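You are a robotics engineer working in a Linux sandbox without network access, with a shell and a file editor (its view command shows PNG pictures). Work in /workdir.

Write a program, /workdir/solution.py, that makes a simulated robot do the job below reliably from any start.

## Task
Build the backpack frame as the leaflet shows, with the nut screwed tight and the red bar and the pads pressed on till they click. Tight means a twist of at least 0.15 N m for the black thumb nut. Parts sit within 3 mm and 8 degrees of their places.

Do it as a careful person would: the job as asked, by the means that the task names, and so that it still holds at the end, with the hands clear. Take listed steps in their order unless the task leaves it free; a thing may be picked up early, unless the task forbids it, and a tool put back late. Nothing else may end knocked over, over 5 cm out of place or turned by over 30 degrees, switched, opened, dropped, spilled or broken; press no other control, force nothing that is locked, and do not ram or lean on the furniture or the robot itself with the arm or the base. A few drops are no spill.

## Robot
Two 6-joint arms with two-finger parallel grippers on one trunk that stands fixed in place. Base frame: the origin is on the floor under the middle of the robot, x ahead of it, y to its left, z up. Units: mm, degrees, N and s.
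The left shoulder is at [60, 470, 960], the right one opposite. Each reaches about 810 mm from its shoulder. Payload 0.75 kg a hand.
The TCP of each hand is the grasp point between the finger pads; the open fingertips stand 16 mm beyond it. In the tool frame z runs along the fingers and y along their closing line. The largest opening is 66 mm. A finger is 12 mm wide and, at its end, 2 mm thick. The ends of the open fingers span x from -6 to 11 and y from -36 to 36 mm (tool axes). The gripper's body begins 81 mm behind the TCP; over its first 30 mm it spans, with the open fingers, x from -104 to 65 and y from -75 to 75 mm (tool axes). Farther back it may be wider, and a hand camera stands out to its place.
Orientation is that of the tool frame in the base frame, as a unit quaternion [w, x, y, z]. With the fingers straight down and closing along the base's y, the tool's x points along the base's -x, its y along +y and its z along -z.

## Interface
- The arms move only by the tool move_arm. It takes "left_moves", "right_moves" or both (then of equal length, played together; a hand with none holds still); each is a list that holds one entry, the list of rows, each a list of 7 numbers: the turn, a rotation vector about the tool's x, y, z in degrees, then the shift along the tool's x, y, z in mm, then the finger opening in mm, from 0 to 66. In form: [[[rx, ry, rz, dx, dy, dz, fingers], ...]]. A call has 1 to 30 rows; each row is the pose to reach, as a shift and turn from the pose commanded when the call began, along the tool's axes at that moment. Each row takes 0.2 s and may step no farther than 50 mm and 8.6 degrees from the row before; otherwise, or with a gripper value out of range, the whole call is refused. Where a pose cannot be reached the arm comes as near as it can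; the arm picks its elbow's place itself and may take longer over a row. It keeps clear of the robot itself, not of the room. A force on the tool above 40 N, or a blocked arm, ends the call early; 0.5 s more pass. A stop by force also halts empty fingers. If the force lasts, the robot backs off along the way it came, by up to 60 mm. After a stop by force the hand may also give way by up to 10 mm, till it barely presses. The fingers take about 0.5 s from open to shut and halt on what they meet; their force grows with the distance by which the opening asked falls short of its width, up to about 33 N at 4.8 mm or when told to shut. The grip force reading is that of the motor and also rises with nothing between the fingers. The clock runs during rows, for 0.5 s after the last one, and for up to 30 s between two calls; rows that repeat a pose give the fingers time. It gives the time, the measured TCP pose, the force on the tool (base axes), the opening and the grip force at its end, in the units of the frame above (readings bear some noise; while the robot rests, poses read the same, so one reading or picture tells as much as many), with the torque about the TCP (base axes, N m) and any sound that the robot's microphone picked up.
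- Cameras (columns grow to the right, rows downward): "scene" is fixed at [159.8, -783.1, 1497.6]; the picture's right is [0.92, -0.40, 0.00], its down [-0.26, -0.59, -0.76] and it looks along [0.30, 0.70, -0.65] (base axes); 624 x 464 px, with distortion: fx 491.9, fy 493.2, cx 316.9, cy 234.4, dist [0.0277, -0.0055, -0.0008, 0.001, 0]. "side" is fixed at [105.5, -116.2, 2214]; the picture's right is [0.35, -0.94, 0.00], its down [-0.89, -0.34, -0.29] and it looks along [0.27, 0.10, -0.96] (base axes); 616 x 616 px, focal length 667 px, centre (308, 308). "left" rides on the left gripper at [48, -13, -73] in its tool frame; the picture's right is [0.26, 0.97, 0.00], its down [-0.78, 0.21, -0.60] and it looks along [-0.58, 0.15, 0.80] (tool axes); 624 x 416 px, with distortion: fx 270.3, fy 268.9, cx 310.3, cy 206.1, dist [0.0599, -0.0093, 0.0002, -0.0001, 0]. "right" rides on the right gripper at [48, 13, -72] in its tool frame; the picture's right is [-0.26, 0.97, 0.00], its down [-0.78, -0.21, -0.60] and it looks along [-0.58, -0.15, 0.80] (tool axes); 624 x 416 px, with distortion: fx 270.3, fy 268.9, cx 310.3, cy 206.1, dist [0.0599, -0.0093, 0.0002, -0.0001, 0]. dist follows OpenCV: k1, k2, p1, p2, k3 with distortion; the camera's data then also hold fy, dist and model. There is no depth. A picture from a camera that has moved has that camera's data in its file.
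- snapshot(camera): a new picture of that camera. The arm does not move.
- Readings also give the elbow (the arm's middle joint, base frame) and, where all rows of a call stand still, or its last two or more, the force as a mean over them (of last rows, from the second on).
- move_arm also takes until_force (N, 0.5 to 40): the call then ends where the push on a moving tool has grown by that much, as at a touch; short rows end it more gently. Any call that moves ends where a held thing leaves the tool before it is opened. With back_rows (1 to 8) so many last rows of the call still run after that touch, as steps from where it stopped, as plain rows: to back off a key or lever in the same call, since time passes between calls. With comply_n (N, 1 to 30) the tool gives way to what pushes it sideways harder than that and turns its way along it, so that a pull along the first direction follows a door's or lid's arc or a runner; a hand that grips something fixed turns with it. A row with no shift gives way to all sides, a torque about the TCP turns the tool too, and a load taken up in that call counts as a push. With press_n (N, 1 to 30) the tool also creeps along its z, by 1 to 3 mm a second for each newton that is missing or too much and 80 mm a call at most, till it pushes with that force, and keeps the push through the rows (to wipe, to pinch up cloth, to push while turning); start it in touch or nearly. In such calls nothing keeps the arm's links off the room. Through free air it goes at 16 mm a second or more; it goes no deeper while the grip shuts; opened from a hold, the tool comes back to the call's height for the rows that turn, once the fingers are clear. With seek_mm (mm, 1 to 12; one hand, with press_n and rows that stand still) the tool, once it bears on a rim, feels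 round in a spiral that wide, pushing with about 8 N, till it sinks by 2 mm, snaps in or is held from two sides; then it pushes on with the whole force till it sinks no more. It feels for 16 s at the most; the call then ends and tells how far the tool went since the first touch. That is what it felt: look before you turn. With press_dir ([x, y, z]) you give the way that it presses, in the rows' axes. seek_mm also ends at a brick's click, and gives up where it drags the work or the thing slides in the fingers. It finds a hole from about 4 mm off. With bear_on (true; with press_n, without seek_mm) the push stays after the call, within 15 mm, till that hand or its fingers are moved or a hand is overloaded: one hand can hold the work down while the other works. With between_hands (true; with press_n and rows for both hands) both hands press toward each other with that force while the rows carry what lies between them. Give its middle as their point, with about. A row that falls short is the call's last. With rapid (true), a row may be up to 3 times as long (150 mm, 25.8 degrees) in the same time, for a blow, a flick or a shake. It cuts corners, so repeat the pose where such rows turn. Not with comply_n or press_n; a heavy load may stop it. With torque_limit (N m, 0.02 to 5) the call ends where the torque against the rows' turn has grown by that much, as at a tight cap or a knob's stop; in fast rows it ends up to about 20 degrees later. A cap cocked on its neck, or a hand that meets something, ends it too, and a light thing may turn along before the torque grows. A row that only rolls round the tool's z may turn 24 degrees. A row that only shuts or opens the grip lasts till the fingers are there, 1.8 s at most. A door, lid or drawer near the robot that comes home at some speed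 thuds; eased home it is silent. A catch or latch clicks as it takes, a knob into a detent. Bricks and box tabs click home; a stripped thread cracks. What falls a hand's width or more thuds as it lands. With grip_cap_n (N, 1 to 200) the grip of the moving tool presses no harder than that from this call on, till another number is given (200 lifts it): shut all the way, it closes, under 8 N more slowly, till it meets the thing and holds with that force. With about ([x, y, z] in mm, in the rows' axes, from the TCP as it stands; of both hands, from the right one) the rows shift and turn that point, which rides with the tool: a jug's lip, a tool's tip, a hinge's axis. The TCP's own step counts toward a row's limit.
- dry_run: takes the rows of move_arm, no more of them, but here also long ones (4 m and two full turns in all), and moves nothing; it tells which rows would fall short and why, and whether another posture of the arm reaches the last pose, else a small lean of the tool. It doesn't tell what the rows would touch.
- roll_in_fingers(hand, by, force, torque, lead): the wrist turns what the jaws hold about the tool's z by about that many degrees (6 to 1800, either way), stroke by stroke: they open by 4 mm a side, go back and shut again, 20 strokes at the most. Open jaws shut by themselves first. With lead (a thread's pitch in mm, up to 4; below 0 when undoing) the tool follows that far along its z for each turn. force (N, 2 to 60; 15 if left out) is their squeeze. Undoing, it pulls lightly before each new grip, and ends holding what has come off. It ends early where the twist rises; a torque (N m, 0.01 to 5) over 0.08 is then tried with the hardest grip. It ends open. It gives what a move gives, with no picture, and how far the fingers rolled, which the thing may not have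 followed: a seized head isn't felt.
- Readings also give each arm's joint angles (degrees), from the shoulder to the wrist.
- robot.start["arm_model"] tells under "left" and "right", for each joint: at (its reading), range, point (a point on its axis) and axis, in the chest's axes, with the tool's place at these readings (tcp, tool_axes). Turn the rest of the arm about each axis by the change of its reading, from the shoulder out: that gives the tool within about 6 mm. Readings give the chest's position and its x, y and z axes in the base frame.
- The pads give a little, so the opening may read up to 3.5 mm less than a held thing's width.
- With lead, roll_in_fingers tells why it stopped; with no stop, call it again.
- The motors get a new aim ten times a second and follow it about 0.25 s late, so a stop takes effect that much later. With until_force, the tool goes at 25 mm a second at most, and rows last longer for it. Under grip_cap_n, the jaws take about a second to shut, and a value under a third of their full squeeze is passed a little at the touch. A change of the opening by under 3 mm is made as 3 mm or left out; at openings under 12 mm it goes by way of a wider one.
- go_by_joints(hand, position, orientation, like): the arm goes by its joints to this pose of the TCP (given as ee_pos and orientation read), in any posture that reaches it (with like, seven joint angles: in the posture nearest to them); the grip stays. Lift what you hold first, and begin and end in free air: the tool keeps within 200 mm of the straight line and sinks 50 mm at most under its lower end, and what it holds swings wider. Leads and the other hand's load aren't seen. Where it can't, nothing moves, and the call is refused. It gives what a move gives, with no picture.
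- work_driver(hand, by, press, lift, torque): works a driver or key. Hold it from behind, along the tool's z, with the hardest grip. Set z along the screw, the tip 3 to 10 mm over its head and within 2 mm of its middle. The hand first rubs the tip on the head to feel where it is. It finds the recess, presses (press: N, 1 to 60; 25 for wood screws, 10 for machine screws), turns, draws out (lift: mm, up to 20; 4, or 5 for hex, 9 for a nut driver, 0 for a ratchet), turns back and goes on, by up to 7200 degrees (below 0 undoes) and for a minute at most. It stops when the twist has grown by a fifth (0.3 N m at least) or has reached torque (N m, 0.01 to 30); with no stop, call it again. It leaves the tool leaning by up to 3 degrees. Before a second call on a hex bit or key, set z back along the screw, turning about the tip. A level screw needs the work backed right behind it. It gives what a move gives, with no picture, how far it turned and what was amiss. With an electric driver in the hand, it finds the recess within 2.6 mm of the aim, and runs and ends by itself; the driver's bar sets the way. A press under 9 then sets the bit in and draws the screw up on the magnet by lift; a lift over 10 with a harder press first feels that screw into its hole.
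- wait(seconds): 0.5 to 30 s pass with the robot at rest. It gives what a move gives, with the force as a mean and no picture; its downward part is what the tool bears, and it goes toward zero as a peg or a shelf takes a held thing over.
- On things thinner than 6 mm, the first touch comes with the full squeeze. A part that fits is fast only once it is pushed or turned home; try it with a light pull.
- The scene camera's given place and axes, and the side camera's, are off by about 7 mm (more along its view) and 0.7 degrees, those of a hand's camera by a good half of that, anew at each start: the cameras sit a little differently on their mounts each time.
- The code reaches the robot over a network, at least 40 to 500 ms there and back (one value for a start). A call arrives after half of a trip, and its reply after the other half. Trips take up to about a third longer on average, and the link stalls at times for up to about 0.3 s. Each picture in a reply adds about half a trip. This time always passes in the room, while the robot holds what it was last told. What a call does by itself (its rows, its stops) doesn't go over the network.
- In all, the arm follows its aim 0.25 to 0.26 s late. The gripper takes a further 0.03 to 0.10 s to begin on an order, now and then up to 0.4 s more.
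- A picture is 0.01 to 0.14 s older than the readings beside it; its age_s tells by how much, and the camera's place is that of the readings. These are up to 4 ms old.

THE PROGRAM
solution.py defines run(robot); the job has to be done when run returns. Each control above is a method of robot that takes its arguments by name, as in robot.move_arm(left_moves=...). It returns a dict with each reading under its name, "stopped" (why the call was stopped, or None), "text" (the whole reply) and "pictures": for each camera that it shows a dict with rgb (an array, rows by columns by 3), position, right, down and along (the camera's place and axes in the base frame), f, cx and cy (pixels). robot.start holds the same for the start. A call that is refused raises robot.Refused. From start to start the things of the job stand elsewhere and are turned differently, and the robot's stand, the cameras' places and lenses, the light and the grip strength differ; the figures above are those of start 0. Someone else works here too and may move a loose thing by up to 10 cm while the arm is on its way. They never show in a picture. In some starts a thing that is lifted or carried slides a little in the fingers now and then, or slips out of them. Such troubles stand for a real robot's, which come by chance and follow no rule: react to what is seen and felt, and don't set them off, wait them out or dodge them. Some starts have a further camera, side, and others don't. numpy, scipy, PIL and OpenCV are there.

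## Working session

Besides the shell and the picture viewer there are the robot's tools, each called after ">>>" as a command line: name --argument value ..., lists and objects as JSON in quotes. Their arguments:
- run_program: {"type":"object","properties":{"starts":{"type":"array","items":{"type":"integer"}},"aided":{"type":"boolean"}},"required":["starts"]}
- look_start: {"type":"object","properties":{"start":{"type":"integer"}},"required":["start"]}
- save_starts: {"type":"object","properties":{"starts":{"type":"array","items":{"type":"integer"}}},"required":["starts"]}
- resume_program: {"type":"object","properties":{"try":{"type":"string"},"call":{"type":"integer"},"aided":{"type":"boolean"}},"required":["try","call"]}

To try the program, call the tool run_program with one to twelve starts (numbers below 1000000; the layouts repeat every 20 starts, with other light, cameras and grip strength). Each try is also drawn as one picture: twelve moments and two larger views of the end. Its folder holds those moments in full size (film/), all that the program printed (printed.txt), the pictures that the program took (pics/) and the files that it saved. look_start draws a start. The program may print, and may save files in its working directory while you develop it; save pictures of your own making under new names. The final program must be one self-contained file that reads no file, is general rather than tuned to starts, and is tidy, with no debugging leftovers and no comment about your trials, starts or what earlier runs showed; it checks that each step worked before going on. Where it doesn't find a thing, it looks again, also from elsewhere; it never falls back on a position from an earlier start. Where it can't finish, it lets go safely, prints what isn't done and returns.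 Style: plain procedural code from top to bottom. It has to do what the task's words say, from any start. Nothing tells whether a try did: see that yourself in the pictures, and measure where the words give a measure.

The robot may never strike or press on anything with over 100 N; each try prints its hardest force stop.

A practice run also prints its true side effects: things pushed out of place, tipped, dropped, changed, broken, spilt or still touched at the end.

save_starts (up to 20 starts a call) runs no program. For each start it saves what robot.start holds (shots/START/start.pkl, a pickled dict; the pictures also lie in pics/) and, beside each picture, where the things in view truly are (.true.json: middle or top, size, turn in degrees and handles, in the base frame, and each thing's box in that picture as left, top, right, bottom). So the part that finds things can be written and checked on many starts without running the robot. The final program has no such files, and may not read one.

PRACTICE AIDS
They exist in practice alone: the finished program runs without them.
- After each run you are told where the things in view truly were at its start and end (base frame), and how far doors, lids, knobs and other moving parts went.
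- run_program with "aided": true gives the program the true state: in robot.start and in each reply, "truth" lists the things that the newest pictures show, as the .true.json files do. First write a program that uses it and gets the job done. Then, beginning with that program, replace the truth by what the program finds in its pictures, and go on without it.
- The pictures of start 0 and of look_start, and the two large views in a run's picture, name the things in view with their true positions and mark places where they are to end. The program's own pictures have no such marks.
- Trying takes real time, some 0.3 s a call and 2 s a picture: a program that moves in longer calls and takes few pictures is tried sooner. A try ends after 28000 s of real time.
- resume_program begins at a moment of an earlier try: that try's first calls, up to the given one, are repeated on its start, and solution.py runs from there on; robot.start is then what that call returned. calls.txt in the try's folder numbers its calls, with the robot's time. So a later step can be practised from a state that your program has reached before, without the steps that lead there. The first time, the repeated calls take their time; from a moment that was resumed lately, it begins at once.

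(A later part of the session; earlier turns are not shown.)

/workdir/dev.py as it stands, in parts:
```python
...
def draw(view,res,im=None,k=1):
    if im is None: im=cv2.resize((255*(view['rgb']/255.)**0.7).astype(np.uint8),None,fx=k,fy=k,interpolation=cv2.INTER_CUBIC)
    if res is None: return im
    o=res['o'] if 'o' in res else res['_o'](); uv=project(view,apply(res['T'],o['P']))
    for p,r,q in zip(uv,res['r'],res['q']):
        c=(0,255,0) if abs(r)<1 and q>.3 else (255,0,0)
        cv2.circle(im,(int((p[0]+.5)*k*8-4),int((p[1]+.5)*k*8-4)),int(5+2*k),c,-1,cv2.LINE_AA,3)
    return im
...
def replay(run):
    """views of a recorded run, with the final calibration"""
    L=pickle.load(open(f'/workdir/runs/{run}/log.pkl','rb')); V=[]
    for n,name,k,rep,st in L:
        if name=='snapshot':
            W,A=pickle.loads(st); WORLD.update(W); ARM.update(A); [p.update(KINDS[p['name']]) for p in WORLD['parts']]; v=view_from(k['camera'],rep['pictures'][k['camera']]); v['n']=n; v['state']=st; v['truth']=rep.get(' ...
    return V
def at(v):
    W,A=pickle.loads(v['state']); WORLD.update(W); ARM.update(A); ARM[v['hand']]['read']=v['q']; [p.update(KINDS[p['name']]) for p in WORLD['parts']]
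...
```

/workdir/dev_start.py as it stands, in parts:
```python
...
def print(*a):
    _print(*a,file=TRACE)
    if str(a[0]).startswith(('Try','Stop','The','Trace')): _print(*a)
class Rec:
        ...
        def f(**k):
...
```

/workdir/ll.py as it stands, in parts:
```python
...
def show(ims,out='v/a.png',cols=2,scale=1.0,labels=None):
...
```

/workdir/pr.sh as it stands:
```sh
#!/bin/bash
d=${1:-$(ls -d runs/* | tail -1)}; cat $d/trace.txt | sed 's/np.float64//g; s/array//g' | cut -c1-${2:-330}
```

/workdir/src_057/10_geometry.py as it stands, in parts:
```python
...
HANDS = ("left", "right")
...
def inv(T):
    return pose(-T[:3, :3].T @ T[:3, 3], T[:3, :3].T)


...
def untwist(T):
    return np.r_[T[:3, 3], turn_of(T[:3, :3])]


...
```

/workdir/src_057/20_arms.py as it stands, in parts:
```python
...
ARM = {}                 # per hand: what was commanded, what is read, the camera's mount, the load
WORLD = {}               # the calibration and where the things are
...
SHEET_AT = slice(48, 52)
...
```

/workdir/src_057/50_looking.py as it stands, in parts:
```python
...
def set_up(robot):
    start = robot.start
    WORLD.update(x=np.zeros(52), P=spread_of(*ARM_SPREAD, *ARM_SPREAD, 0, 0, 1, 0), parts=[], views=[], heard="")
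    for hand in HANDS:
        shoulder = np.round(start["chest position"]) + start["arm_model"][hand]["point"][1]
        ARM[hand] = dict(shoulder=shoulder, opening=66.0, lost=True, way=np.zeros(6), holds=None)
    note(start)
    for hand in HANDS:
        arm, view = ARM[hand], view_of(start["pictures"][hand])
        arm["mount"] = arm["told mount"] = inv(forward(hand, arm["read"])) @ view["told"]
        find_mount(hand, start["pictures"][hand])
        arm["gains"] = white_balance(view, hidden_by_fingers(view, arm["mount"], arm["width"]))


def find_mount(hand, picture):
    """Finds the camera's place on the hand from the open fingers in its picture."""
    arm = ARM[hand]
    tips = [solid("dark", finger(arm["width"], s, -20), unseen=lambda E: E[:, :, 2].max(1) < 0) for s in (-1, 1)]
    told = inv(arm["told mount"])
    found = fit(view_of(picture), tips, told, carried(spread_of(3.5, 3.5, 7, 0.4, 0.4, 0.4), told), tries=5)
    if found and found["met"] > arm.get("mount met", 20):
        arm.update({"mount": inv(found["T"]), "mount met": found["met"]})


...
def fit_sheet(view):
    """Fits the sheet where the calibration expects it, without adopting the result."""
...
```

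>>> run_program --starts '[214,215,216,217,204,207,205,208]' --aided true

```text
start 214: the program ran to its end; ended at 1079 s after 513 calls; force stops 0; side effects: none; picture: runs/057_start214/film.png
truly, at the start (base frame, mm): frame stay middle [569.0, -334.0, 761.0], turned 75.0 degrees; frame stay middle [554.0, -392.0, 761.0], turned 75.0 degrees; teal hip plate middle [630.0, 350.0, 758.0], turned -90.0 degrees; red top bar middle [524.0, 283.0, 756.0], turned 92.0 degrees; black thumb nut middle [626.0, 211.0, 752.0], turned 82.0 degrees; shoulder pad middle [498.0, 353.0, 757.0], turned -90.0 degrees; shoulder pad middle [497.0, 432.0, 749.0], turned -15.0 degrees; lumbar pad middle [417.0, 210.0, 757.0], turned -105.0 degrees; pad board middle [570.0, 305.0, 748.0], turned -90.0 degrees; backpack frame sheet middle [570.0, 30.0, 755.0], turned -90.0 degrees
truly, at the end (base frame, mm): frame stay middle [500.0, 35.0, 749.0], turned -180.0 degrees; frame stay middle [624.0, 36.0, 749.0], turned -180.0 degrees; teal hip plate middle [561.0, 106.0, 759.0], turned -90.0 degrees; red top bar middle [562.0, -98.0, 752.0], turned -90.0 degrees; black thumb nut middle [561.0, 106.0, 768.0], turned 115.0 degrees; shoulder pad middle [589.0, -38.0, 753.0], turned 90.0 degrees; shoulder pad middle [535.0, -38.0, 753.0], turned 90.0 degrees; lumbar pad middle [561.0, 42.0, 755.0], turned -89.0 degrees; stay board middle [561.0, -364.0, 750.0], turned -105.0 degrees; pad board middle [570.0, 306.0, 748.0], turned -90.0 degrees; backpack frame sheet middle [561.0, 24.0, 755.0], turned -90.0 degrees
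Trying again: the bar cannot be fitted as it is held
Trying again: the nut cannot be fitted as it is held
The frame is built.

start 215: the program ran to its end; ended at 947 s after 450 calls; force stops 0; side effects: none; picture: runs/057_start215/film.png
truly, at the start (base frame, mm): frame stay middle [551.0, -286.0, 761.0], turned 66.0 degrees; frame stay middle [526.0, -340.0, 761.0], turned 66.0 degrees; teal hip plate middle [588.0, 471.0, 758.0], turned -91.0 degrees; red top bar middle [592.0, 386.0, 756.0], turned -91.0 degrees; black thumb nut middle [507.0, 331.0, 752.0], turned -142.0 degrees; shoulder pad middle [456.0, 476.0, 757.0], turned -91.0 degrees; shoulder pad middle [377.0, 467.0, 757.0], turned 163.0 degrees; lumbar pad middle [407.0, 381.0, 759.0], turned -1.0 degrees; backpack frame sheet middle [520.0, 130.0, 755.0], turned -90.0 degrees; pad board middle [528.0, 427.0, 748.0], turned -91.0 degrees
truly, at the end (base frame, mm): frame stay middle [456.0, 134.0, 749.0], turned -178.0 degrees; frame stay middle [580.0, 138.0, 749.0], turned -178.0 degrees; teal hip plate middle [516.0, 207.0, 759.0], turned -89.0 degrees; red top bar middle [521.0, 3.0, 752.0], turned -88.0 degrees; black thumb nut middle [516.0, 206.0, 768.0], turned 25.0 degrees; shoulder pad middle [493.0, 62.0, 753.0], turned -89.0 degrees; shoulder pad middle [547.0, 63.0, 753.0], turned 91.0 degrees; lumbar pad middle [517.0, 142.0, 755.0], turned 91.0 degrees; pad board middle [528.0, 427.0, 748.0], turned -91.0 degrees; stay board middle [538.0, -314.0, 750.0], turned -114.0 degrees; backpack frame sheet middle [518.0, 124.0, 755.0], turned -88.0 degrees; teal cord lock barrel middle [660.0, -595.0, 764.0], turned -90.0 degrees; red cord lock barrel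 middle [720.0, -595.0, 764.0], turned -90.0 degrees; barrel block middle [720.0, -595.0, 746.0], turned -90.0 degrees
The frame is built.

start 216: the program ran to its end; ended at 1013 s after 466 calls; force stops 0; side effects: none; picture: runs/057_start216/film.png
truly, at the start (base frame, mm): frame stay middle [511.0, -371.0, 761.0], turned 83.0 degrees; frame stay middle [504.0, -430.0, 761.0], turned 83.0 degrees; teal hip plate middle [530.0, 350.0, 758.0], turned -90.0 degrees; red top bar middle [535.0, 265.0, 756.0], turned -90.0 degrees; black thumb nut middle [476.0, 219.0, 754.0], turned -75.0 degrees; shoulder pad middle [398.0, 353.0, 757.0], turned -90.0 degrees; shoulder pad middle [303.0, 368.0, 755.0], turned -62.0 degrees; lumbar pad middle [370.0, 244.0, 759.0], turned 17.0 degrees; backpack frame sheet middle [470.0, 30.0, 755.0], turned -90.0 degrees; pad board middle [470.0, 305.0, 748.0], turned -90.0 degrees; leaflet middle [751.0, -68.0, 873.0], turned -85.0 degrees
truly, at the end (base frame, mm): frame stay middle [404.0, 36.0, 749.0], turned 178.0 degrees; frame stay middle [528.0, 35.0, 749.0], turned 178.0 degrees; teal hip plate middle [469.0, 109.0, 759.0], turned -93.0 degrees; red top bar middle [461.0, -95.0, 752.0], turned -92.0 degrees; black thumb nut middle [468.0, 109.0, 768.0], turned 78.0 degrees; shoulder pad middle [490.0, -36.0, 753.0], turned 88.0 degrees; shoulder pad middle [436.0, -34.0, 753.0], turned 88.0 degrees; lumbar pad middle [466.0, 45.0, 755.0], turned 88.0 degrees; pad board middle [470.0, 305.0, 748.0], turned -90.0 degrees; stay board middle [508.0, -401.0, 750.0], turned -97.0 degrees; teal cord lock barrel middle [610.0, -695.0, 764.0], turned -90.0 degrees; backpack frame sheet middle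 [465.0, 27.0, 755.0], turned -92.0 degrees; red cord lock barrel middle [670.0, -695.0, 764.0], turned -90.0 degrees
The frame is built.

start 217: the program ran to its end; ended at 962 s after 469 calls; force stops 0; side effects: none; picture: runs/057_start217/film.png
truly, at the start (base frame, mm): frame stay middle [546.0, -338.0, 761.0], turned 106.0 degrees; frame stay middle [562.0, -396.0, 761.0], turned 106.0 degrees; teal hip plate middle [585.0, 374.0, 758.0], turned -92.0 degrees; red top bar middle [587.0, 289.0, 756.0], turned -92.0 degrees; black thumb nut middle [548.0, 242.0, 754.0], turned 78.0 degrees; shoulder pad middle [454.0, 382.0, 757.0], turned -92.0 degrees; shoulder pad middle [382.0, 183.0, 749.0], turned -178.0 degrees; lumbar pad middle [373.0, 404.0, 759.0], turned -168.0 degrees; pad board middle [524.0, 331.0, 748.0], turned -92.0 degrees; backpack frame sheet middle [520.0, 30.0, 755.0], turned -90.0 degrees
truly, at the end (base frame, mm): frame stay middle [454.0, 47.0, 749.0], turned 179.0 degrees; frame stay middle [577.0, 44.0, 749.0], turned 179.0 degrees; teal hip plate middle [518.0, 117.0, 759.0], turned -92.0 degrees; red top bar middle [514.0, -88.0, 752.0], turned -91.0 degrees; black thumb nut middle [517.0, 116.0, 768.0], turned -129.0 degrees; shoulder pad middle [488.0, -27.0, 753.0], turned 89.0 degrees; shoulder pad middle [542.0, -28.0, 753.0], turned -91.0 degrees; lumbar pad middle [516.0, 52.0, 755.0], turned -91.0 degrees; pad board middle [524.0, 331.0, 748.0], turned -92.0 degrees; stay board middle [554.0, -367.0, 750.0], turned -75.0 degrees; backpack frame sheet middle [516.0, 34.0, 755.0], turned -91.0 degrees; teal cord lock barrel middle [660.0, -695.0, 764.0], turned -90.0 degrees
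The frame is built.

start 204: the program ran to its end; ended at 957 s after 506 calls; force stops 0; side effects: none; picture: runs/057_start204/film.png
truly, at the start (base frame, mm): frame stay middle [575.0, -406.0, 761.0], turned 115.0 degrees; frame stay middle [601.0, -460.0, 761.0], turned 115.0 degrees; teal hip plate middle [580.0, 300.0, 758.0], turned -90.0 degrees; red top bar middle [585.0, 215.0, 756.0], turned -90.0 degrees; black thumb nut middle [468.0, 193.0, 754.0], turned 90.0 degrees; shoulder pad middle [449.0, 335.0, 757.0], turned 113.0 degrees; shoulder pad middle [355.0, 360.0, 754.0], turned -53.0 degrees; lumbar pad middle [373.0, 142.0, 756.0], turned -175.0 degrees; backpack frame sheet middle [520.0, -20.0, 755.0], turned -90.0 degrees; pad board middle [520.0, 255.0, 748.0], turned -90.0 degrees
truly, at the end (base frame, mm): frame stay middle [454.0, -12.0, 749.0], turned 179.0 degrees; frame stay middle [578.0, -13.0, 749.0], turned 179.0 degrees; teal hip plate middle [517.0, 57.0, 759.0], turned -91.0 degrees; red top bar middle [514.0, -146.0, 752.0], turned -91.0 degrees; black thumb nut middle [517.0, 58.0, 768.0], turned -179.0 degrees; shoulder pad middle [542.0, -87.0, 753.0], turned -91.0 degrees; shoulder pad middle [488.0, -86.0, 753.0], turned 90.0 degrees; lumbar pad middle [516.0, -6.0, 755.0], turned -91.0 degrees; pad board middle [520.0, 255.0, 748.0], turned -90.0 degrees; stay board middle [588.0, -434.0, 750.0], turned -65.0 degrees
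Trying again: the nut is not where it was
The frame is built.

start 207: the program ran to its end; ended at 843 s after 456 calls; force stops 0; side effects: none; picture: runs/057_start207/film.png
truly, at the start (base frame, mm): frame stay middle [484.0, -422.0, 761.0], turned 90.0 degrees; frame stay middle [484.0, -482.0, 761.0], turned 90.0 degrees; teal hip plate middle [530.0, 300.0, 758.0], turned -90.0 degrees; red top bar middle [535.0, 215.0, 756.0], turned -90.0 degrees; black thumb nut middle [418.0, 193.0, 754.0], turned 90.0 degrees; shoulder pad middle [398.0, 303.0, 757.0], turned -90.0 degrees; shoulder pad middle [306.0, 375.0, 749.0], turned 45.0 degrees; lumbar pad middle [350.0, 208.0, 759.0], turned 0.0 degrees; backpack frame sheet middle [470.0, -20.0, 755.0], turned -90.0 degrees; pad board middle [470.0, 255.0, 748.0], turned -90.0 degrees; leaflet middle [708.0, -82.0, 873.0], turned -80.0 degrees; stay board middle [484.0, -453.0, 750.0], turned -90.0 degrees
truly, at the end (base frame, mm): frame stay middle [400.0, -14.0, 749.0], turned -179.0 degrees; frame stay middle [524.0, -14.0, 749.0], turned -179.0 degrees; teal hip plate middle [462.0, 56.0, 759.0], turned -91.0 degrees; red top bar middle [463.0, -148.0, 752.0], turned -90.0 degrees; black thumb nut middle [462.0, 56.0, 768.0], turned -176.0 degrees; shoulder pad middle [489.0, -88.0, 753.0], turned 91.0 degrees; shoulder pad middle [435.0, -88.0, 753.0], turned 90.0 degrees; lumbar pad middle [462.0, -8.0, 755.0], turned 90.0 degrees; stay board middle [484.0, -453.0, 750.0], turned -90.0 degrees; pad board middle [470.0, 255.0, 748.0], turned -90.0 degrees; backpack frame sheet middle [462.0, -26.0, 755.0], turned -90.0 degrees
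The frame is built.

start 205: the program ran to its end; ended at 810 s after 452 calls; force stops 0; side effects: none; picture: runs/057_start205/film.png
truly, at the start (base frame, mm): frame stay middle [577.0, -288.0, 761.0], turned 105.0 degrees; frame stay middle [593.0, -346.0, 761.0], turned 105.0 degrees; teal hip plate middle [630.0, 400.0, 758.0], turned -90.0 degrees; red top bar middle [635.0, 315.0, 756.0], turned -90.0 degrees; black thumb nut middle [518.0, 293.0, 754.0], turned 90.0 degrees; shoulder pad middle [498.0, 403.0, 757.0], turned -90.0 degrees; shoulder pad middle [428.0, 396.0, 757.0], turned -22.0 degrees; lumbar pad middle [450.0, 308.0, 759.0], turned 0.0 degrees; pad board middle [570.0, 355.0, 748.0], turned -90.0 degrees; backpack frame sheet middle [570.0, 80.0, 755.0], turned -90.0 degrees
truly, at the end (base frame, mm): frame stay middle [505.0, 87.0, 749.0], turned 179.0 degrees; frame stay middle [629.0, 85.0, 749.0], turned 179.0 degrees; teal hip plate middle [568.0, 158.0, 759.0], turned -91.0 degrees; red top bar middle [565.0, -47.0, 752.0], turned -91.0 degrees; black thumb nut middle [568.0, 157.0, 768.0], turned -89.0 degrees; shoulder pad middle [539.0, 14.0, 753.0], turned 89.0 degrees; shoulder pad middle [593.0, 13.0, 753.0], turned 89.0 degrees; lumbar pad middle [567.0, 93.0, 755.0], turned 89.0 degrees; pad board middle [570.0, 355.0, 748.0], turned -90.0 degrees; stay board middle [585.0, -318.0, 750.0], turned -75.0 degrees; backpack frame sheet middle [567.0, 75.0, 755.0], turned -91.0 degrees; teal cord lock barrel middle [710.0, -645.0, 764.0], turned -90.0 degrees
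The frame is built.

start 208: the program ran to its end; ended at 63 s after 29 calls; force stops 0; side effects: none; picture: runs/057_start208/film.png
truly, at the start (base frame, mm): frame stay middle [557.0, -279.0, 761.0], turned 78.0 degrees; frame stay middle [545.0, -338.0, 761.0], turned 78.0 degrees; teal hip plate middle [630.0, 400.0, 758.0], turned -90.0 degrees; red top bar middle [635.0, 315.0, 756.0], turned -90.0 degrees; black thumb nut middle [518.0, 293.0, 754.0], turned 90.0 degrees; shoulder pad middle [498.0, 403.0, 757.0], turned -90.0 degrees; shoulder pad middle [411.0, 471.0, 753.0], turned 101.0 degrees; lumbar pad middle [427.0, 272.0, 759.0], turned 96.0 degrees; pad board middle [570.0, 355.0, 748.0], turned -90.0 degrees; backpack frame sheet middle [570.0, 80.0, 755.0], turned -90.0 degrees; stay board middle [551.0, -310.0, 750.0], turned -102.0 degrees
truly, at the end (base frame, mm): frame stay middle [557.0, -279.0, 761.0], turned 78.0 degrees; frame stay middle [545.0, -338.0, 761.0], turned 78.0 degrees; teal hip plate middle [630.0, 400.0, 758.0], turned -90.0 degrees; red top bar middle [635.0, 315.0, 756.0], turned -90.0 degrees; black thumb nut middle [518.0, 293.0, 754.0], turned 90.0 degrees; shoulder pad middle [498.0, 403.0, 757.0], turned -90.0 degrees; shoulder pad middle [411.0, 471.0, 753.0], turned 101.0 degrees; lumbar pad middle [427.0, 272.0, 759.0], turned 96.0 degrees; stay board middle [551.0, -310.0, 750.0], turned -102.0 degrees; pad board middle [570.0, 355.0, 748.0], turned -90.0 degrees; backpack frame sheet middle [570.0, 80.0, 755.0], turned -90.0 degrees; teal cord lock barrel middle [710.0, -645.0, 764.0], turned -90.0 degrees
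Stopped, as the left camera does not make out the frame sheet. Not done: stay, stay, bar, plate, nut, lumbar pad, shoulder pad, shoulder pad.
```

```bash
cd /workdir && ./pr.sh runs/057_start208 200; cat > t16.py <<'P'
exec(open('dev.py').read())
V=replay('057_start208')
print([(v['n'],v['hand']) for v in V]); print({h:(ARM[h]['gains'],ARM[h].get('mount met'),untwist(inv(ARM[h]['told mount'])@ARM[h]['mount'])) for h in HANDS})
ims=[]
for v in V:
    at(v); f=fit_sheet(v); print(v['n'],v['hand'],WORLD['x'][SHEET_AT],f and (round(f['met']),round(f['share'],2),f['x']))
    ims.append(draw(v,f))
ll.show(ims,cols=3,labels=[v['n'] for v in V],scale=.8)
P
python t16.py
```

```text
Stopped, as the left camera does not make out the frame sheet. Not done: stay, stay, bar, plate, nut, lumbar pad, shoulder pad, shoulder pad.
[(5, 'right'), (7, 'right'), (9, 'right'), (11, 'right'), (13, 'right'), (16, 'left'), (18, 'left'), (20, 'left'), (22, 'left'), (24, 'left'), (26, 'left'), (28, 'left')]
{'left': (array([ 1.02,  1.00,  0.94]), np.float64(118.02500582620637), array([ 0.09, -0.06, 10.16, -0.45, -0.09, -0.08])), 'right': (array([ 1.03,  1.00,  0.94]), np.float64(95.19967842242113), array([ 0.90,  3.07, -0.13, -0.50, -0.21,  0.09]))}
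5 right [557.71  89.14 742.96 -87.66] (228, np.float64(1.0), array([ 6.78,  2.30,  1.32,  0.52, -0.17, -0.01]))
7 right [557.30  82.89 742.97 -89.30] (253, np.float64(0.99), array([ 0.12,  0.10, -0.25,  0.03, -0.15,  0.03]))
9 right [557.46  82.86 742.96 -89.37] (238, np.float64(0.97), array([-0.43, -0.46, -0.05, -0.16,  0.00, -0.02]))
11 right [557.88  83.08 742.99 -89.41] (222, np.float64(0.95), array([-0.51, -0.25,  0.02, -0.07,  0.08,  0.04]))
13 right [558.47  82.71 742.97 -89.37] (184, np.float64(1.0), array([ 0.29, -0.25,  0.05,  0.01, -0.05,  0.01]))
16 left [557.84  83.34 743.04 -89.33] (240, np.float64(0.99), array([-26.73,  -1.29, -24.04,  -2.13,   7.10,  -7.76]))
18 left [572.47  71.81 743.09 -90.79] (6, np.float64(0.02), array([-0.01,  0.25,  0.16,  0.07,  0.05, -0.01]))
20 left [572.47  71.81 743.09 -90.79] (2, np.float64(0.01), array([-0.07,  0.18, -0.00,  0.05,  0.03,  0.01]))
22 left [572.47  71.81 743.09 -90.79] (21, np.float64(0.08), array([-0.54, -1.07, -0.28, -0.08, -0.10,  0.09]))
24 left [572.47  71.81 743.09 -90.79] (17, np.float64(0.11), array([ 0.61,  1.47,  0.45, -0.02, -0.04,  0.05]))
26 left [572.47  71.81 743.09 -90.79] (1, np.float64(0.0), array([-0.16,  0.11,  0.01,  0.03,  0.03,  0.00]))
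28 left [572.47  71.81 743.09 -90.79] (12, np.float64(0.05), array([ 2.68, -0.07, -0.25, -0.17, -0.14, -0.29]))
```

View /workdir/v/a.png

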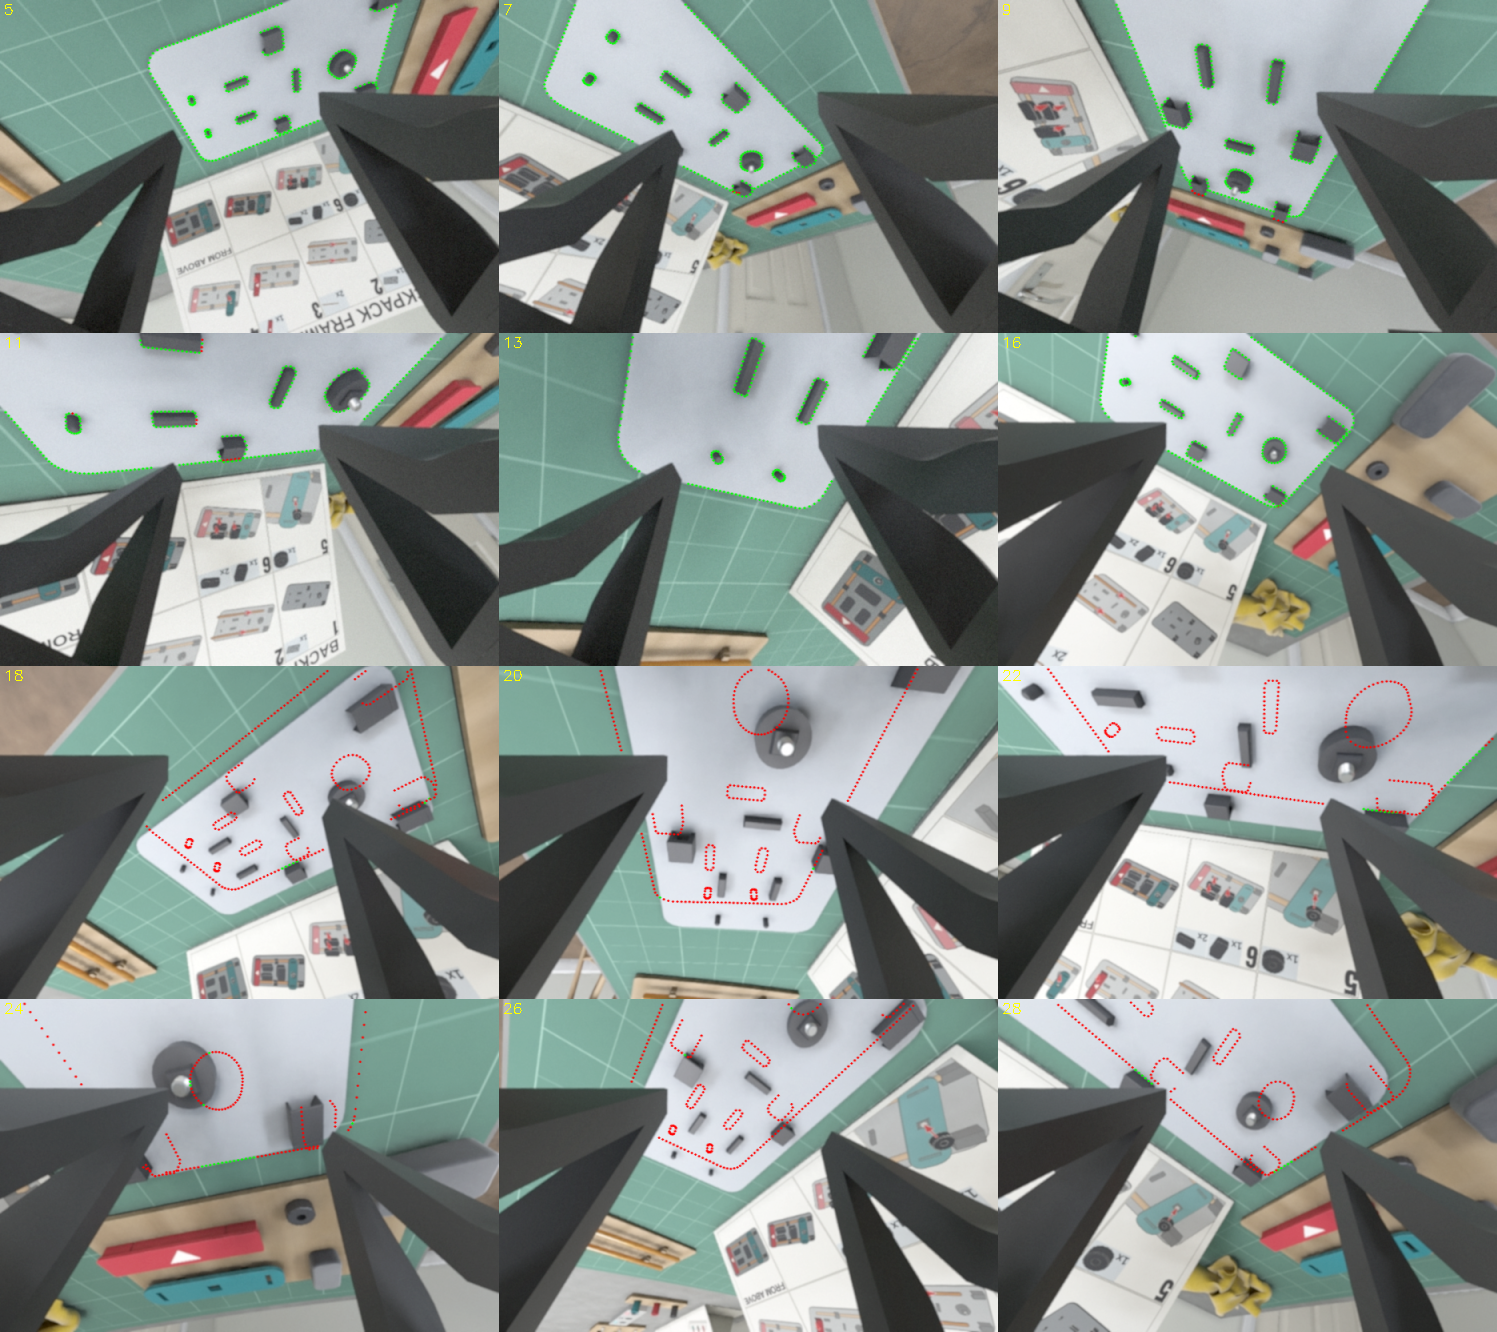

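```bash
cd /workdir && cat src/20_arms.py && cat src/50_looking.py
```

```text
# ---------------------------------------------------------------- the arms' model

UPPER_ARM, FOREARM, HAND_LENGTH = 305.9, 300.0, 200.0
SHOULDER_END = 80.3      # the upper arm's farthest swing from the vertical
JOINT_GIVE = np.array([0.145, 0.145, 0.14, 0.6, 0.6, 0.6])     # degrees per N m
ARM = {}                 # per hand: what was commanded, what is read, the camera's mount, the load
WORLD = {}               # the calibration and where the things are

# The calibration vector holds, for each arm, the joints' offsets and sag, the shift and tilt of
# its foot and the error of its camera's mount; then the sheet's x, y, z and yaw.
ARM_SPREAD = np.r_[1.5, 1, 1, 2.5, 2, 2.5, 0, .05, .12, .5, .5, 0, 4, 3, 2, .3, .4, 0, .3, .3, .3, .25, .25, .2]
SHEET_AT = slice(48, 52)


def arm_slice(hand):
    return slice(0, 24) if hand == "left" else slice(24, 48)


def links(hand, q):
    """Points and axes of the six joints, and the tool's pose, for the joint angles q."""
    shoulder = ARM[hand]["shoulder"]
    waist = turn((0, 0, q[0]))
    elbow = shoulder + UPPER_ARM * (waist @ turn((0, q[1], 0)))[:, 2]
    forearm = waist @ turn((0, q[1] + q[2], 0))
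    wrist = elbow + FOREARM * forearm[:, 2]
    rolled = forearm @ turn((0, 0, q[3]))
    R = rolled @ turn((0, q[4], 0)) @ turn((0, 0, q[5]))
    points = np.array([shoulder, shoulder, elbow, wrist, wrist, wrist])
    axes = np.array([UP, waist[:, 1], waist[:, 1], forearm[:, 2], rolled[:, 1], R[:, 2]])
    return points, axes, pose(wrist + HAND_LENGTH * R[:, 2], R)


def forward(hand, q):
    return links(hand, q)[2]


def joints(hand, T):
    """Joint angles for a tool pose; out of reach, those of the stretched arm."""
    w = T[:3, 3] - HAND_LENGTH * T[:3, 2] - ARM[hand]["shoulder"]
    c = np.clip((w @ w - UPPER_ARM ** 2 - FOREARM ** 2) / (2 * UPPER_ARM * FOREARM), -1, 1)
    bend = np.degrees(np.arccos(c))
    swing = heading((w[2], np.hypot(w[0], w[1]))) - heading((UPPER_ARM + FOREARM * c, FOREARM * np.sqrt(1 - c * c)))
    M = (turn((0, 0, heading(w))) @ turn((0, swing + bend, 0))).T @ T[:3, :3]
    return np.array([heading(w), swing, bend, heading(M[:, 2]), np.degrees(np.arccos(np.clip(M[2, 2], -1, 1))),
                     heading((-M[2, 0], M[2, 1]))])


def weight_torques(hand, q):
    points, axes, T = links(hand, q)
    masses = (((points[1] + points[2]) / 2, 0.8), ((points[2] + points[3]) / 2, 0.8), (apply(T, (-5, 0, -130)), 0.9))
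    moments = np.array([[(c[1] * m, -c[0] * m, m) for c, m in masses[first:]] + [(0, 0, 0)] * first
                        for first in (0, 0, 1, 2, 2, 2)]).sum(1)
    about = moments[:, :2] - moments[:, 2:] * np.c_[points[:, 1], -points[:, 0]]
    return -0.00981 * (about * axes[:, :2]).sum(1)


def true_pose(hand, q, calibration=None):
    """Where the tool truly is when its joints read q."""
    c = (WORLD["x"] if calibration is None else calibration)[arm_slice(hand)]
    foot = pose(ARM[hand]["shoulder"])
    return foot @ twist(c[12:18]) @ inv(foot) @ forward(hand, q + c[:6] + c[6:12] * weight_torques(hand, q))


def joints_for(hand, T):
    """What the joints read when the tool truly is at T."""
    c = WORLD["x"][arm_slice(hand)]
    foot = pose(ARM[hand]["shoulder"])
    q = joints(hand, foot @ inv(twist(c[12:18])) @ inv(foot) @ T) - c[:6]
    q -= c[6:12] * weight_torques(hand, q)
    q[5] = wrap(q[5])
    return q


def mount(hand, calibration=None):
    c = (WORLD["x"] if calibration is None else calibration)[arm_slice(hand)]
    return twist(c[18:]) @ ARM[hand]["mount"]


def tool(hand):
    return true_pose(hand, ARM[hand]["read"])


def sheet_pose(calibration=None):
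    return flat(*(WORLD["x"] if calibration is None else calibration)[SHEET_AT])


def slack(hand, T):
    """Degrees that the tightest joint has to spare at T; below zero the pose is not to be used."""
    q = joints_for(hand, T)
    return min(SHOULDER_END - 2 - q[1], (q[2] - 14) / 2, (150 - q[2]) / 2, (q[4] - 15) / 2, (120 - q[4]) / 2,
               (168 - abs(q[5])) / 2, (110 - abs(q[3])) / 2)


# ---------------------------------------------------------------- moving

def quaternion_pose(p, q):
    return pose(p, Rotation.from_quat([q[1], q[2], q[3], q[0]]).as_matrix())


def note(reply):
    """Keeps a reply's readings."""
    for hand in HANDS:
        arm = ARM[hand]
        arm["read"] = joints(hand, quaternion_pose(reply[hand + "_ee_pos"], reply[hand + "_orientation"]))
        arm["width"] = reply[hand + "_gripper_width"]
        arm["torque"] = np.array(reply[hand + "_wrist_torque"])
    WORLD["heard"] += str(reply.get("heard") or "")


def trail(hand, q, way):
    """How far joints that came from the direction way (+1 or -1) rest from their command."""
    load = weight_torques(hand, q)
    sag = np.array([0, 0.14, 0.13, 0.6, 0, 0]) * load
    return sag - way * np.array([0.14, 0.03 + 0.1 * abs(load[1]), 0.42, 0.18, 0.25, 0.2])


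def send(robot, hand, commands, opening=None, rest=1):
    """Runs the arm through joint commands."""
    arm = ARM[hand]
    if opening is not None:
        arm["opening"] = float(opening)
    commands = [within_limits(q) for q in list(commands) + [commands[-1]] * rest]
    for first in range(0, len(commands), 30):
        part = commands[first:first + 30]
        start = inv(forward(hand, arm["command"]))
        steps = [untwist(start @ forward(hand, q)) for q in part]
        rows = [[*map(float, s[3:]), *map(float, s[:3]), arm["opening"]] for s in steps]
        reply = robot.move_arm(**{hand + "_moves": [rows]})
        note(reply)
        arm.update(command=part[-1], lost=bool(reply["stopped"]) or "out of reach" in reply["text"])
        if arm["holds"] and arm["width"] < arm["holds"]["gripped"] - 4:
            raise Mishap(f"the {arm['holds']['name']} slipped out of the fingers")
        if arm["lost"]:
            raise Mishap(f"the {hand} arm stopped short")


def anchor(robot, hand):
    """After a stop, gives the arm an absolute command where it stands, so that its command is known again."""
    arm = ARM[hand]
    if not arm["lost"]:
        return
    q = within_limits(arm["read"] - trail(hand, arm["read"], np.zeros(6)))
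    T = forward(hand, q)
    x, y, z, w = Rotation.from_matrix(T[:3, :3]).as_quat()
    try:
        note(robot.go_by_joints(hand=hand, position=T[:3, 3].tolist(), orientation=[w, x, y, z]))
    except robot.Refused:
        q = arm["read"]
    arm.update(command=q, way=np.zeros(6), lost=False)


def within_limits(q):
    return np.clip(q, (-170, -80, 7, -170, 3, -173), (170, SHOULDER_END, 165, 170, 124, 173))


def path(hand, goal, step):
    """Poses on the way to the true pose goal: the wrist goes straight, the yaw the way the joint allows."""
    start, q0, q1 = tool(hand), ARM[hand]["read"], joints_for(hand, goal)
    (lean0, yaw0), (lean1, yaw1) = lean_and_yaw(start), lean_and_yaw(goal)
    expected = (q1[0] - q0[0]) - (q1[5] - q0[5])
    spin = expected + wrap(yaw1 - yaw0 - expected)
    wrist0, wrist1 = (T[:3, 3] - HAND_LENGTH * T[:3, 2] for T in (start, goal))
    span = max(np.linalg.norm(goal[:3, 3] - start[:3, 3]), np.linalg.norm(wrist1 - wrist0))
    count = int(max(span / step, (abs(spin) + np.linalg.norm(lean1 - lean0)) / min(6, step / 2))) + 1
    out = []
    for t in np.arange(1, count + 1) / count:
        R = turn(lean0 + t * (lean1 - lean0)) @ turn((0, 0, yaw0 + t * spin)) @ FINGERS_DOWN
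        p = wrist0 + t * (wrist1 - wrist0) + HAND_LENGTH * R[:, 2]
        p[2] = start[2, 3] + t * (goal[2, 3] - start[2, 3])
        out.append(pose(p, R))
    return out


def follow(robot, hand, poses, opening=None):
    """Leads the tool through these true poses, with each joint's sag and friction allowed for."""
    arm = ARM[hand]
    begin, way = arm["read"], arm["way"]
    extra = (begin - arm["command"] - trail(hand, begin, way)) * np.abs(way)
    extreme, commands = begin, []
    for q in (joints_for(hand, T) for T in poses):
        going = np.abs(q - extreme) > 0.06
        way = np.where(going, np.sign(q - extreme), way)
        extreme = np.where(going, q, extreme)
        kept = np.clip(extra, -0.8, 0.8) * np.clip(1.2 - np.abs(q - begin) / 12, 0, 1) * (way == arm["way"])
        commands.append(q - trail(hand, q, way) - kept)
    arm["way"] = way
    send(robot, hand, commands, opening)


def move(robot, hand, goal, step=25.0, opening=None):
    anchor(robot, hand)
    follow(robot, hand, path(hand, goal, step), opening)


def miss_of(hand, goal, point=(0, 0, 0), onward=-UP):
    """How far a point of the tool is from where it should be, across and along onward, and the turn in degrees."""
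    now = tool(hand)
    d = apply(now, point) - apply(goal, point)
    return np.linalg.norm(np.cross(d, onward)), d @ onward, np.linalg.norm(turn_of(now[:3, :3] @ goal[:3, :3].T))


def settle(robot, hand, goal, side=0.8, point=(0, 0, 0), onward=-UP, opening=None):
    """Runs up to a near goal again and again, every joint from the side it will go on from, till it is met."""
    arm = ARM[hand]
    anchor(robot, hand)
    q, back = joints_for(hand, goal), joints_for(hand, pose(-7 * onward) @ goal)
    if np.abs(back - arm["read"]).max() > 4:
        move(robot, hand, pose(-7 * onward) @ goal, 8, opening)
    way = np.where(q >= back, 1.0, -1.0)
    back -= way * np.array([0.2, 0.2, 0.3, 0.4, 0.4, 0.4])
    behind = trail(hand, q, way)
    for stroke in range(14):
        send(robot, hand, [back - trail(hand, q, -way)] * 2 + list(np.linspace(back, q, 4) - behind), opening)
        arm["way"] = way
        across, along, angle = miss_of(hand, goal, point, onward)
        if across < side + 0.08 * stroke and abs(along) < 1.2 + 0.25 * stroke and angle < 0.8 + 0.05 * stroke:
            return
        behind += (arm["read"] - q) * (0.8 if stroke == 0 else 0.35)


def go_on(robot, hand, start, goal, step=3.0):
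    """Carries a settled command on from start to goal; as no joint turns back, the tool keeps its line."""
    change = joints_for(hand, goal) - joints_for(hand, start)
    count = int(np.linalg.norm((goal - start)[:3, 3]) / step) + 1
    send(robot, hand, ARM[hand]["command"] + np.outer(np.arange(1, count + 1) / count, change))


def bearing_down(hand, force):
    """What to add to the joint commands so that the soft arm presses straight down with this force."""
    points, axes, T = links(hand, ARM[hand]["read"])
    return JOINT_GIVE * (np.cross(axes, T[:3, 3] - points) @ (-force * UP)) / 1000


def set_fingers(robot, hand, opening):
    anchor(robot, hand)
    send(robot, hand, [ARM[hand]["command"]], opening)
    return ARM[hand]["width"]

# ---------------------------------------------------------------- cameras and calibration

def set_up(robot):
    start = robot.start
    WORLD.update(x=np.zeros(52), P=spread_of(*ARM_SPREAD, *ARM_SPREAD, 0, 0, 1, 0), parts=[], views=[], heard="")
    for hand in HANDS:
        shoulder = np.round(start["chest position"]) + start["arm_model"][hand]["point"][1]
        ARM[hand] = dict(shoulder=shoulder, opening=66.0, lost=True, way=np.zeros(6), holds=None)
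    note(start)
    for hand in HANDS:
        arm, view = ARM[hand], view_of(start["pictures"][hand])
        arm["mount"] = arm["told mount"] = inv(forward(hand, arm["read"])) @ view["told"]
        find_mount(hand, start["pictures"][hand])
        arm["gains"] = white_balance(view, hidden_by_fingers(view, arm["mount"], arm["width"]))


def find_mount(hand, picture):
    """Finds the camera's place on the hand from the open fingers in its picture."""
    arm = ARM[hand]
    tips = [solid("dark", finger(arm["width"], s, -20), unseen=lambda E: E[:, :, 2].max(1) < 0) for s in (-1, 1)]
    told = inv(arm["told mount"])
    found = fit(view_of(picture), tips, told, carried(spread_of(3.5, 3.5, 7, 0.4, 0.4, 0.4), told), tries=5)
    if found and found["met"] > arm.get("mount met", 20):
        arm.update({"mount": inv(found["T"]), "mount met": found["met"]})


def view_from(hand, picture):
    arm = ARM[hand]
    view = view_of(picture, arm["gains"])
    view.update(hand=hand, q=arm["read"])
    view["hidden"] |= hidden_by_fingers(view, arm["mount"], arm["width"])
    return view


def look(robot, hand):
    return view_from(hand, robot.snapshot(camera=hand)["pictures"][hand])


def camera(view, calibration=None):
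    return true_pose(view["hand"], view["q"], calibration) @ mount(view["hand"], calibration)


def doubt_sheet(shift, angle):
    """The sheet may have slid by about so much."""
    WORLD["P"][SHEET_AT, SHEET_AT] += spread_of(shift, shift, 0.05, angle)


def fit_sheet(view):
    """Fits the sheet where the calibration expects it, without adopting the result."""
    x = WORLD["x"]
    T = inv(camera(view)) @ sheet_pose()
    J = np.zeros((6, 52))
    for k in np.r_[arm_slice(view["hand"]), SHEET_AT]:
        d = x + 0.001 * np.eye(52)[k]
        J[:, k] = untwist(inv(T) @ inv(camera(view, d)) @ sheet_pose(d)) / 0.001
    spread = J @ WORLD["P"] @ J.T + carried(spread_of(0.25, 0.25, 0.25, 0.08, 0.08, 0.08), T)
    found = fit(view, SHEET["shape"], T, spread, in_the_way(view))
    return found and dict(found, gain=WORLD["P"] @ J.T @ np.linalg.inv(spread), before=spread)


def adopt_sheet(found, least=30):
    """A Kalman step on both the arm's calibration and the sheet's place."""
    if not found or found["share"] < 0.6 or found["met"] < least:
        return False
    WORLD["x"] += found["gain"] @ found["x"]
    WORLD["P"] -= found["gain"] @ (found["before"] - found["spread"]) @ found["gain"].T
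    WORLD["P"] = (WORLD["P"] + WORLD["P"].T) / 2
    return True


def place_of(part):
    if part["state"] == "held":
        return tool(part["hand"]) @ part["pose"]
    return sheet_pose() @ part["pose"] if part["state"] == "fitted" else part["pose"]


def in_the_way(view, but=SHEET):
    """The other things that may hide an outline, in the camera's frame."""
    things = [(part["shape"], place_of(part)) for part in WORLD["parts"] if part is not but]
    if but is not SHEET:
        things.append((SHEET["shape"], sheet_pose()))
    return [(shape, inv(camera(view)) @ T) for shape, T in things]


def on_sheet(part):
    return (np.abs((inv(sheet_pose()) @ place_of(part))[:2, 3]) < (150, 90)).all()


def guise(part):
    """The outlines by which a part shows best: over the light sheet a pad's sides fade and its top stands out."""
    if "top" in part and part["state"] != "loose":
        return [dict(part["shape"][0], look="near foam"), part["top"]]
    return [part["top"]] if "top" in part and on_sheet(part) else part["shape"]


def fit_part(view, part, shape=None, guesses=()):
    """Fits a part where it is expected, without adopting the result."""
    T = inv(camera(view)) @ place_of(part)
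    seen = np.arange(6) != UNSEEN_TURN.get(part["name"])
    part["spread"] = part["spread"] * np.outer(seen, seen)
    own = part["state"] == "held" and part["hand"] == view["hand"]
    spread = part["spread"] + carried(spread_of(0.4, 0.4, 0.4, 0.12, 0.12, 0.12), T) * (0.01 if own else 1)
    found = fit(view, shape or guise(part), T, spread, in_the_way(view, part), guesses=guesses)
    return found and dict(found, gain=part["spread"] @ np.linalg.inv(spread), before=spread)


def adopt_part(part, found, share=0.6):
    if not found or found["share"] < share or found["met"] < 8:
        return False
    part["pose"] = part["pose"] @ twist(found["gain"] @ found["x"])
    part["spread"] = part["spread"] - found["gain"] @ (found["before"] - found["spread"]) @ found["gain"].T
    part["spread"] += spread_of(0.3, 0.3, 0.3, 0.6, 0.6, 0.3)
    return True


def coverage(view, kind, T):
    """The share of a thing's rim that a view shows."""
    a, b, height = kind["size"]
    t = np.linspace(-0.5, 0.5, 7)[:, None]
    rim = np.vstack([t * (a, 0, 0) + (0, s * b / 2, height) for s in (-1, 1)] + [t * (0, b, 0) + (s * a / 2, 0, height) for s in (-1, 1)])
    return in_sight(view, apply(inv(camera(view)) @ T, rim))[1].mean()


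def find_sheet(view):
    """Searches a whole view for the sheet, either way round, bare or covered by its parts."""
    x, P, found = WORLD["x"].copy(), WORLD["P"].copy(), []
    covered = any(part["state"] == "fitted" for part in WORLD["parts"])
    for T in likely_places([view], SHEET, [], 3) + (likely_places([view], dict(SHEET, colour="anything"), [], 3) if covered else []):
        for yaw in (yaw_of(T), yaw_of(T) + 180):
            WORLD.update(x=np.r_[x[:48], T[0, 3], T[1, 3], x[50] or 743, wrap(yaw)], P=P.copy())
            doubt_sheet(15, 5)
            f = fit_sheet(view)
            if f and f["share"] > 0.8 and f["met"] > 70:
                found.append((f, WORLD["x"], WORLD["P"]))
    f, WORLD["x"], WORLD["P"] = max(found, key=lambda c: c[0]["met"], default=(None, x, P))
    return adopt_sheet(f)


def find_parts(views, names):
    """Searches the views for the parts of these kinds that are still missing; returns places that deserve a closer look."""
    doubtful = []
    for fallen in (False, True):
        for name in lacking(names) if views else ():
            kind = KINDS[name]
            if fallen:     # down from its stand, or on top of another part
                kind = dict(kind, lies=TABLE + (1 if kind["lies"] > 750 else 23))
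            found, places = [], likely_places(views, kind, known_patches(kind["colour"]), missing(name) + 3)
            for T in places:
                ways = [confirmed(views, name, T @ posture) for posture in postures(name)]
                found += sorted(filter(None, ways), key=lambda part: -part["score"])[:1]
            for part in sorted(found, key=lambda part: -part["score"]):
                if missing(name) and vacant(kind, part["pose"]):
                    WORLD["parts"].append(part)
            doubtful += [(name, T[:3, 3]) for T in places if vacant(kind, T)][:missing(name)]
    return doubtful


def postures(name):
    """A part may lean steeply on an edge, the nut to any side; the bar may lie either way round."""
    centre = pose((0, 0, KINDS[name]["size"][2] / 2))
    tilts = [(0, 0)] + [(28, 0), (-28, 0)] * (name not in ("stay", "plate")) + [(0, 28), (0, -28)] * (name == "nut")
    return [flat(0, 0, 0, yaw) @ centre @ pose(R=turn((*tilt, 0))) @ inv(centre)
            for tilt in tilts for yaw in ((0, 180) if name == "bar" else (0,))]


def missing(name):
    return KINDS[name]["count"] - sum(part["name"] == name for part in WORLD["parts"])


def lacking(names):
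    return [name for name in KINDS if name in names and missing(name)]


def known_patches(colour):
    """The outlines of the known things that show this colour from above."""
    outlines = [footprint(part, place_of(part), 2) for part in WORLD["parts"] if part["colour"] == colour]
    covered = painted([footprint(part, place_of(part)) for part in WORLD["parts"] if part["state"] == "fitted" and part["name"] != "stay"])
    fittings = [apply(sheet_pose(), piece["V"]) for piece in SHEET["shape"][1:] if colour == "dark"]
    return outlines + [V for V in fittings if not at_cells(covered, V[:, :2]).all()]


def vacant(kind, T):
    return all(np.linalg.norm((place_of(part) - T)[:2, 3]) > 16 for part in WORLD["parts"] if part["colour"] == kind["colour"])


def loosely(kind, doubt):
    """The spread of a part whose rim may be off by about so much anywhere."""
    pitch, roll = np.degrees(np.array([2.25, 1.75]) * doubt / kind["size"][:2])
    return spread_of(doubt, doubt, doubt, roll, pitch, pitch)


def confirmed(views, name, T):
    """A loose part near T if its outline shows there in the best views, else None."""
    kind = KINDS[name]
    part = dict(kind, name=name, state="loose", pose=T, spread=loosely(kind, 4), misses=[])
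    met, shown = 0.0, 6.0
    for view in sorted(views, key=lambda view: np.linalg.norm((camera(view) - T)[:3, 3]) / 600 - coverage(view, kind, T))[:3]:
        found = coverage(view, kind, T) > (0.35 if met else 0.55) and fit_part(view, part)
        if found:
            adopt_part(part, found)
            met, shown = met + found["met"], shown + found["met"] / max(found["share"], 0.01)
    part["score"] = met / shown
    return part if part["score"] > 0.62 else None
```

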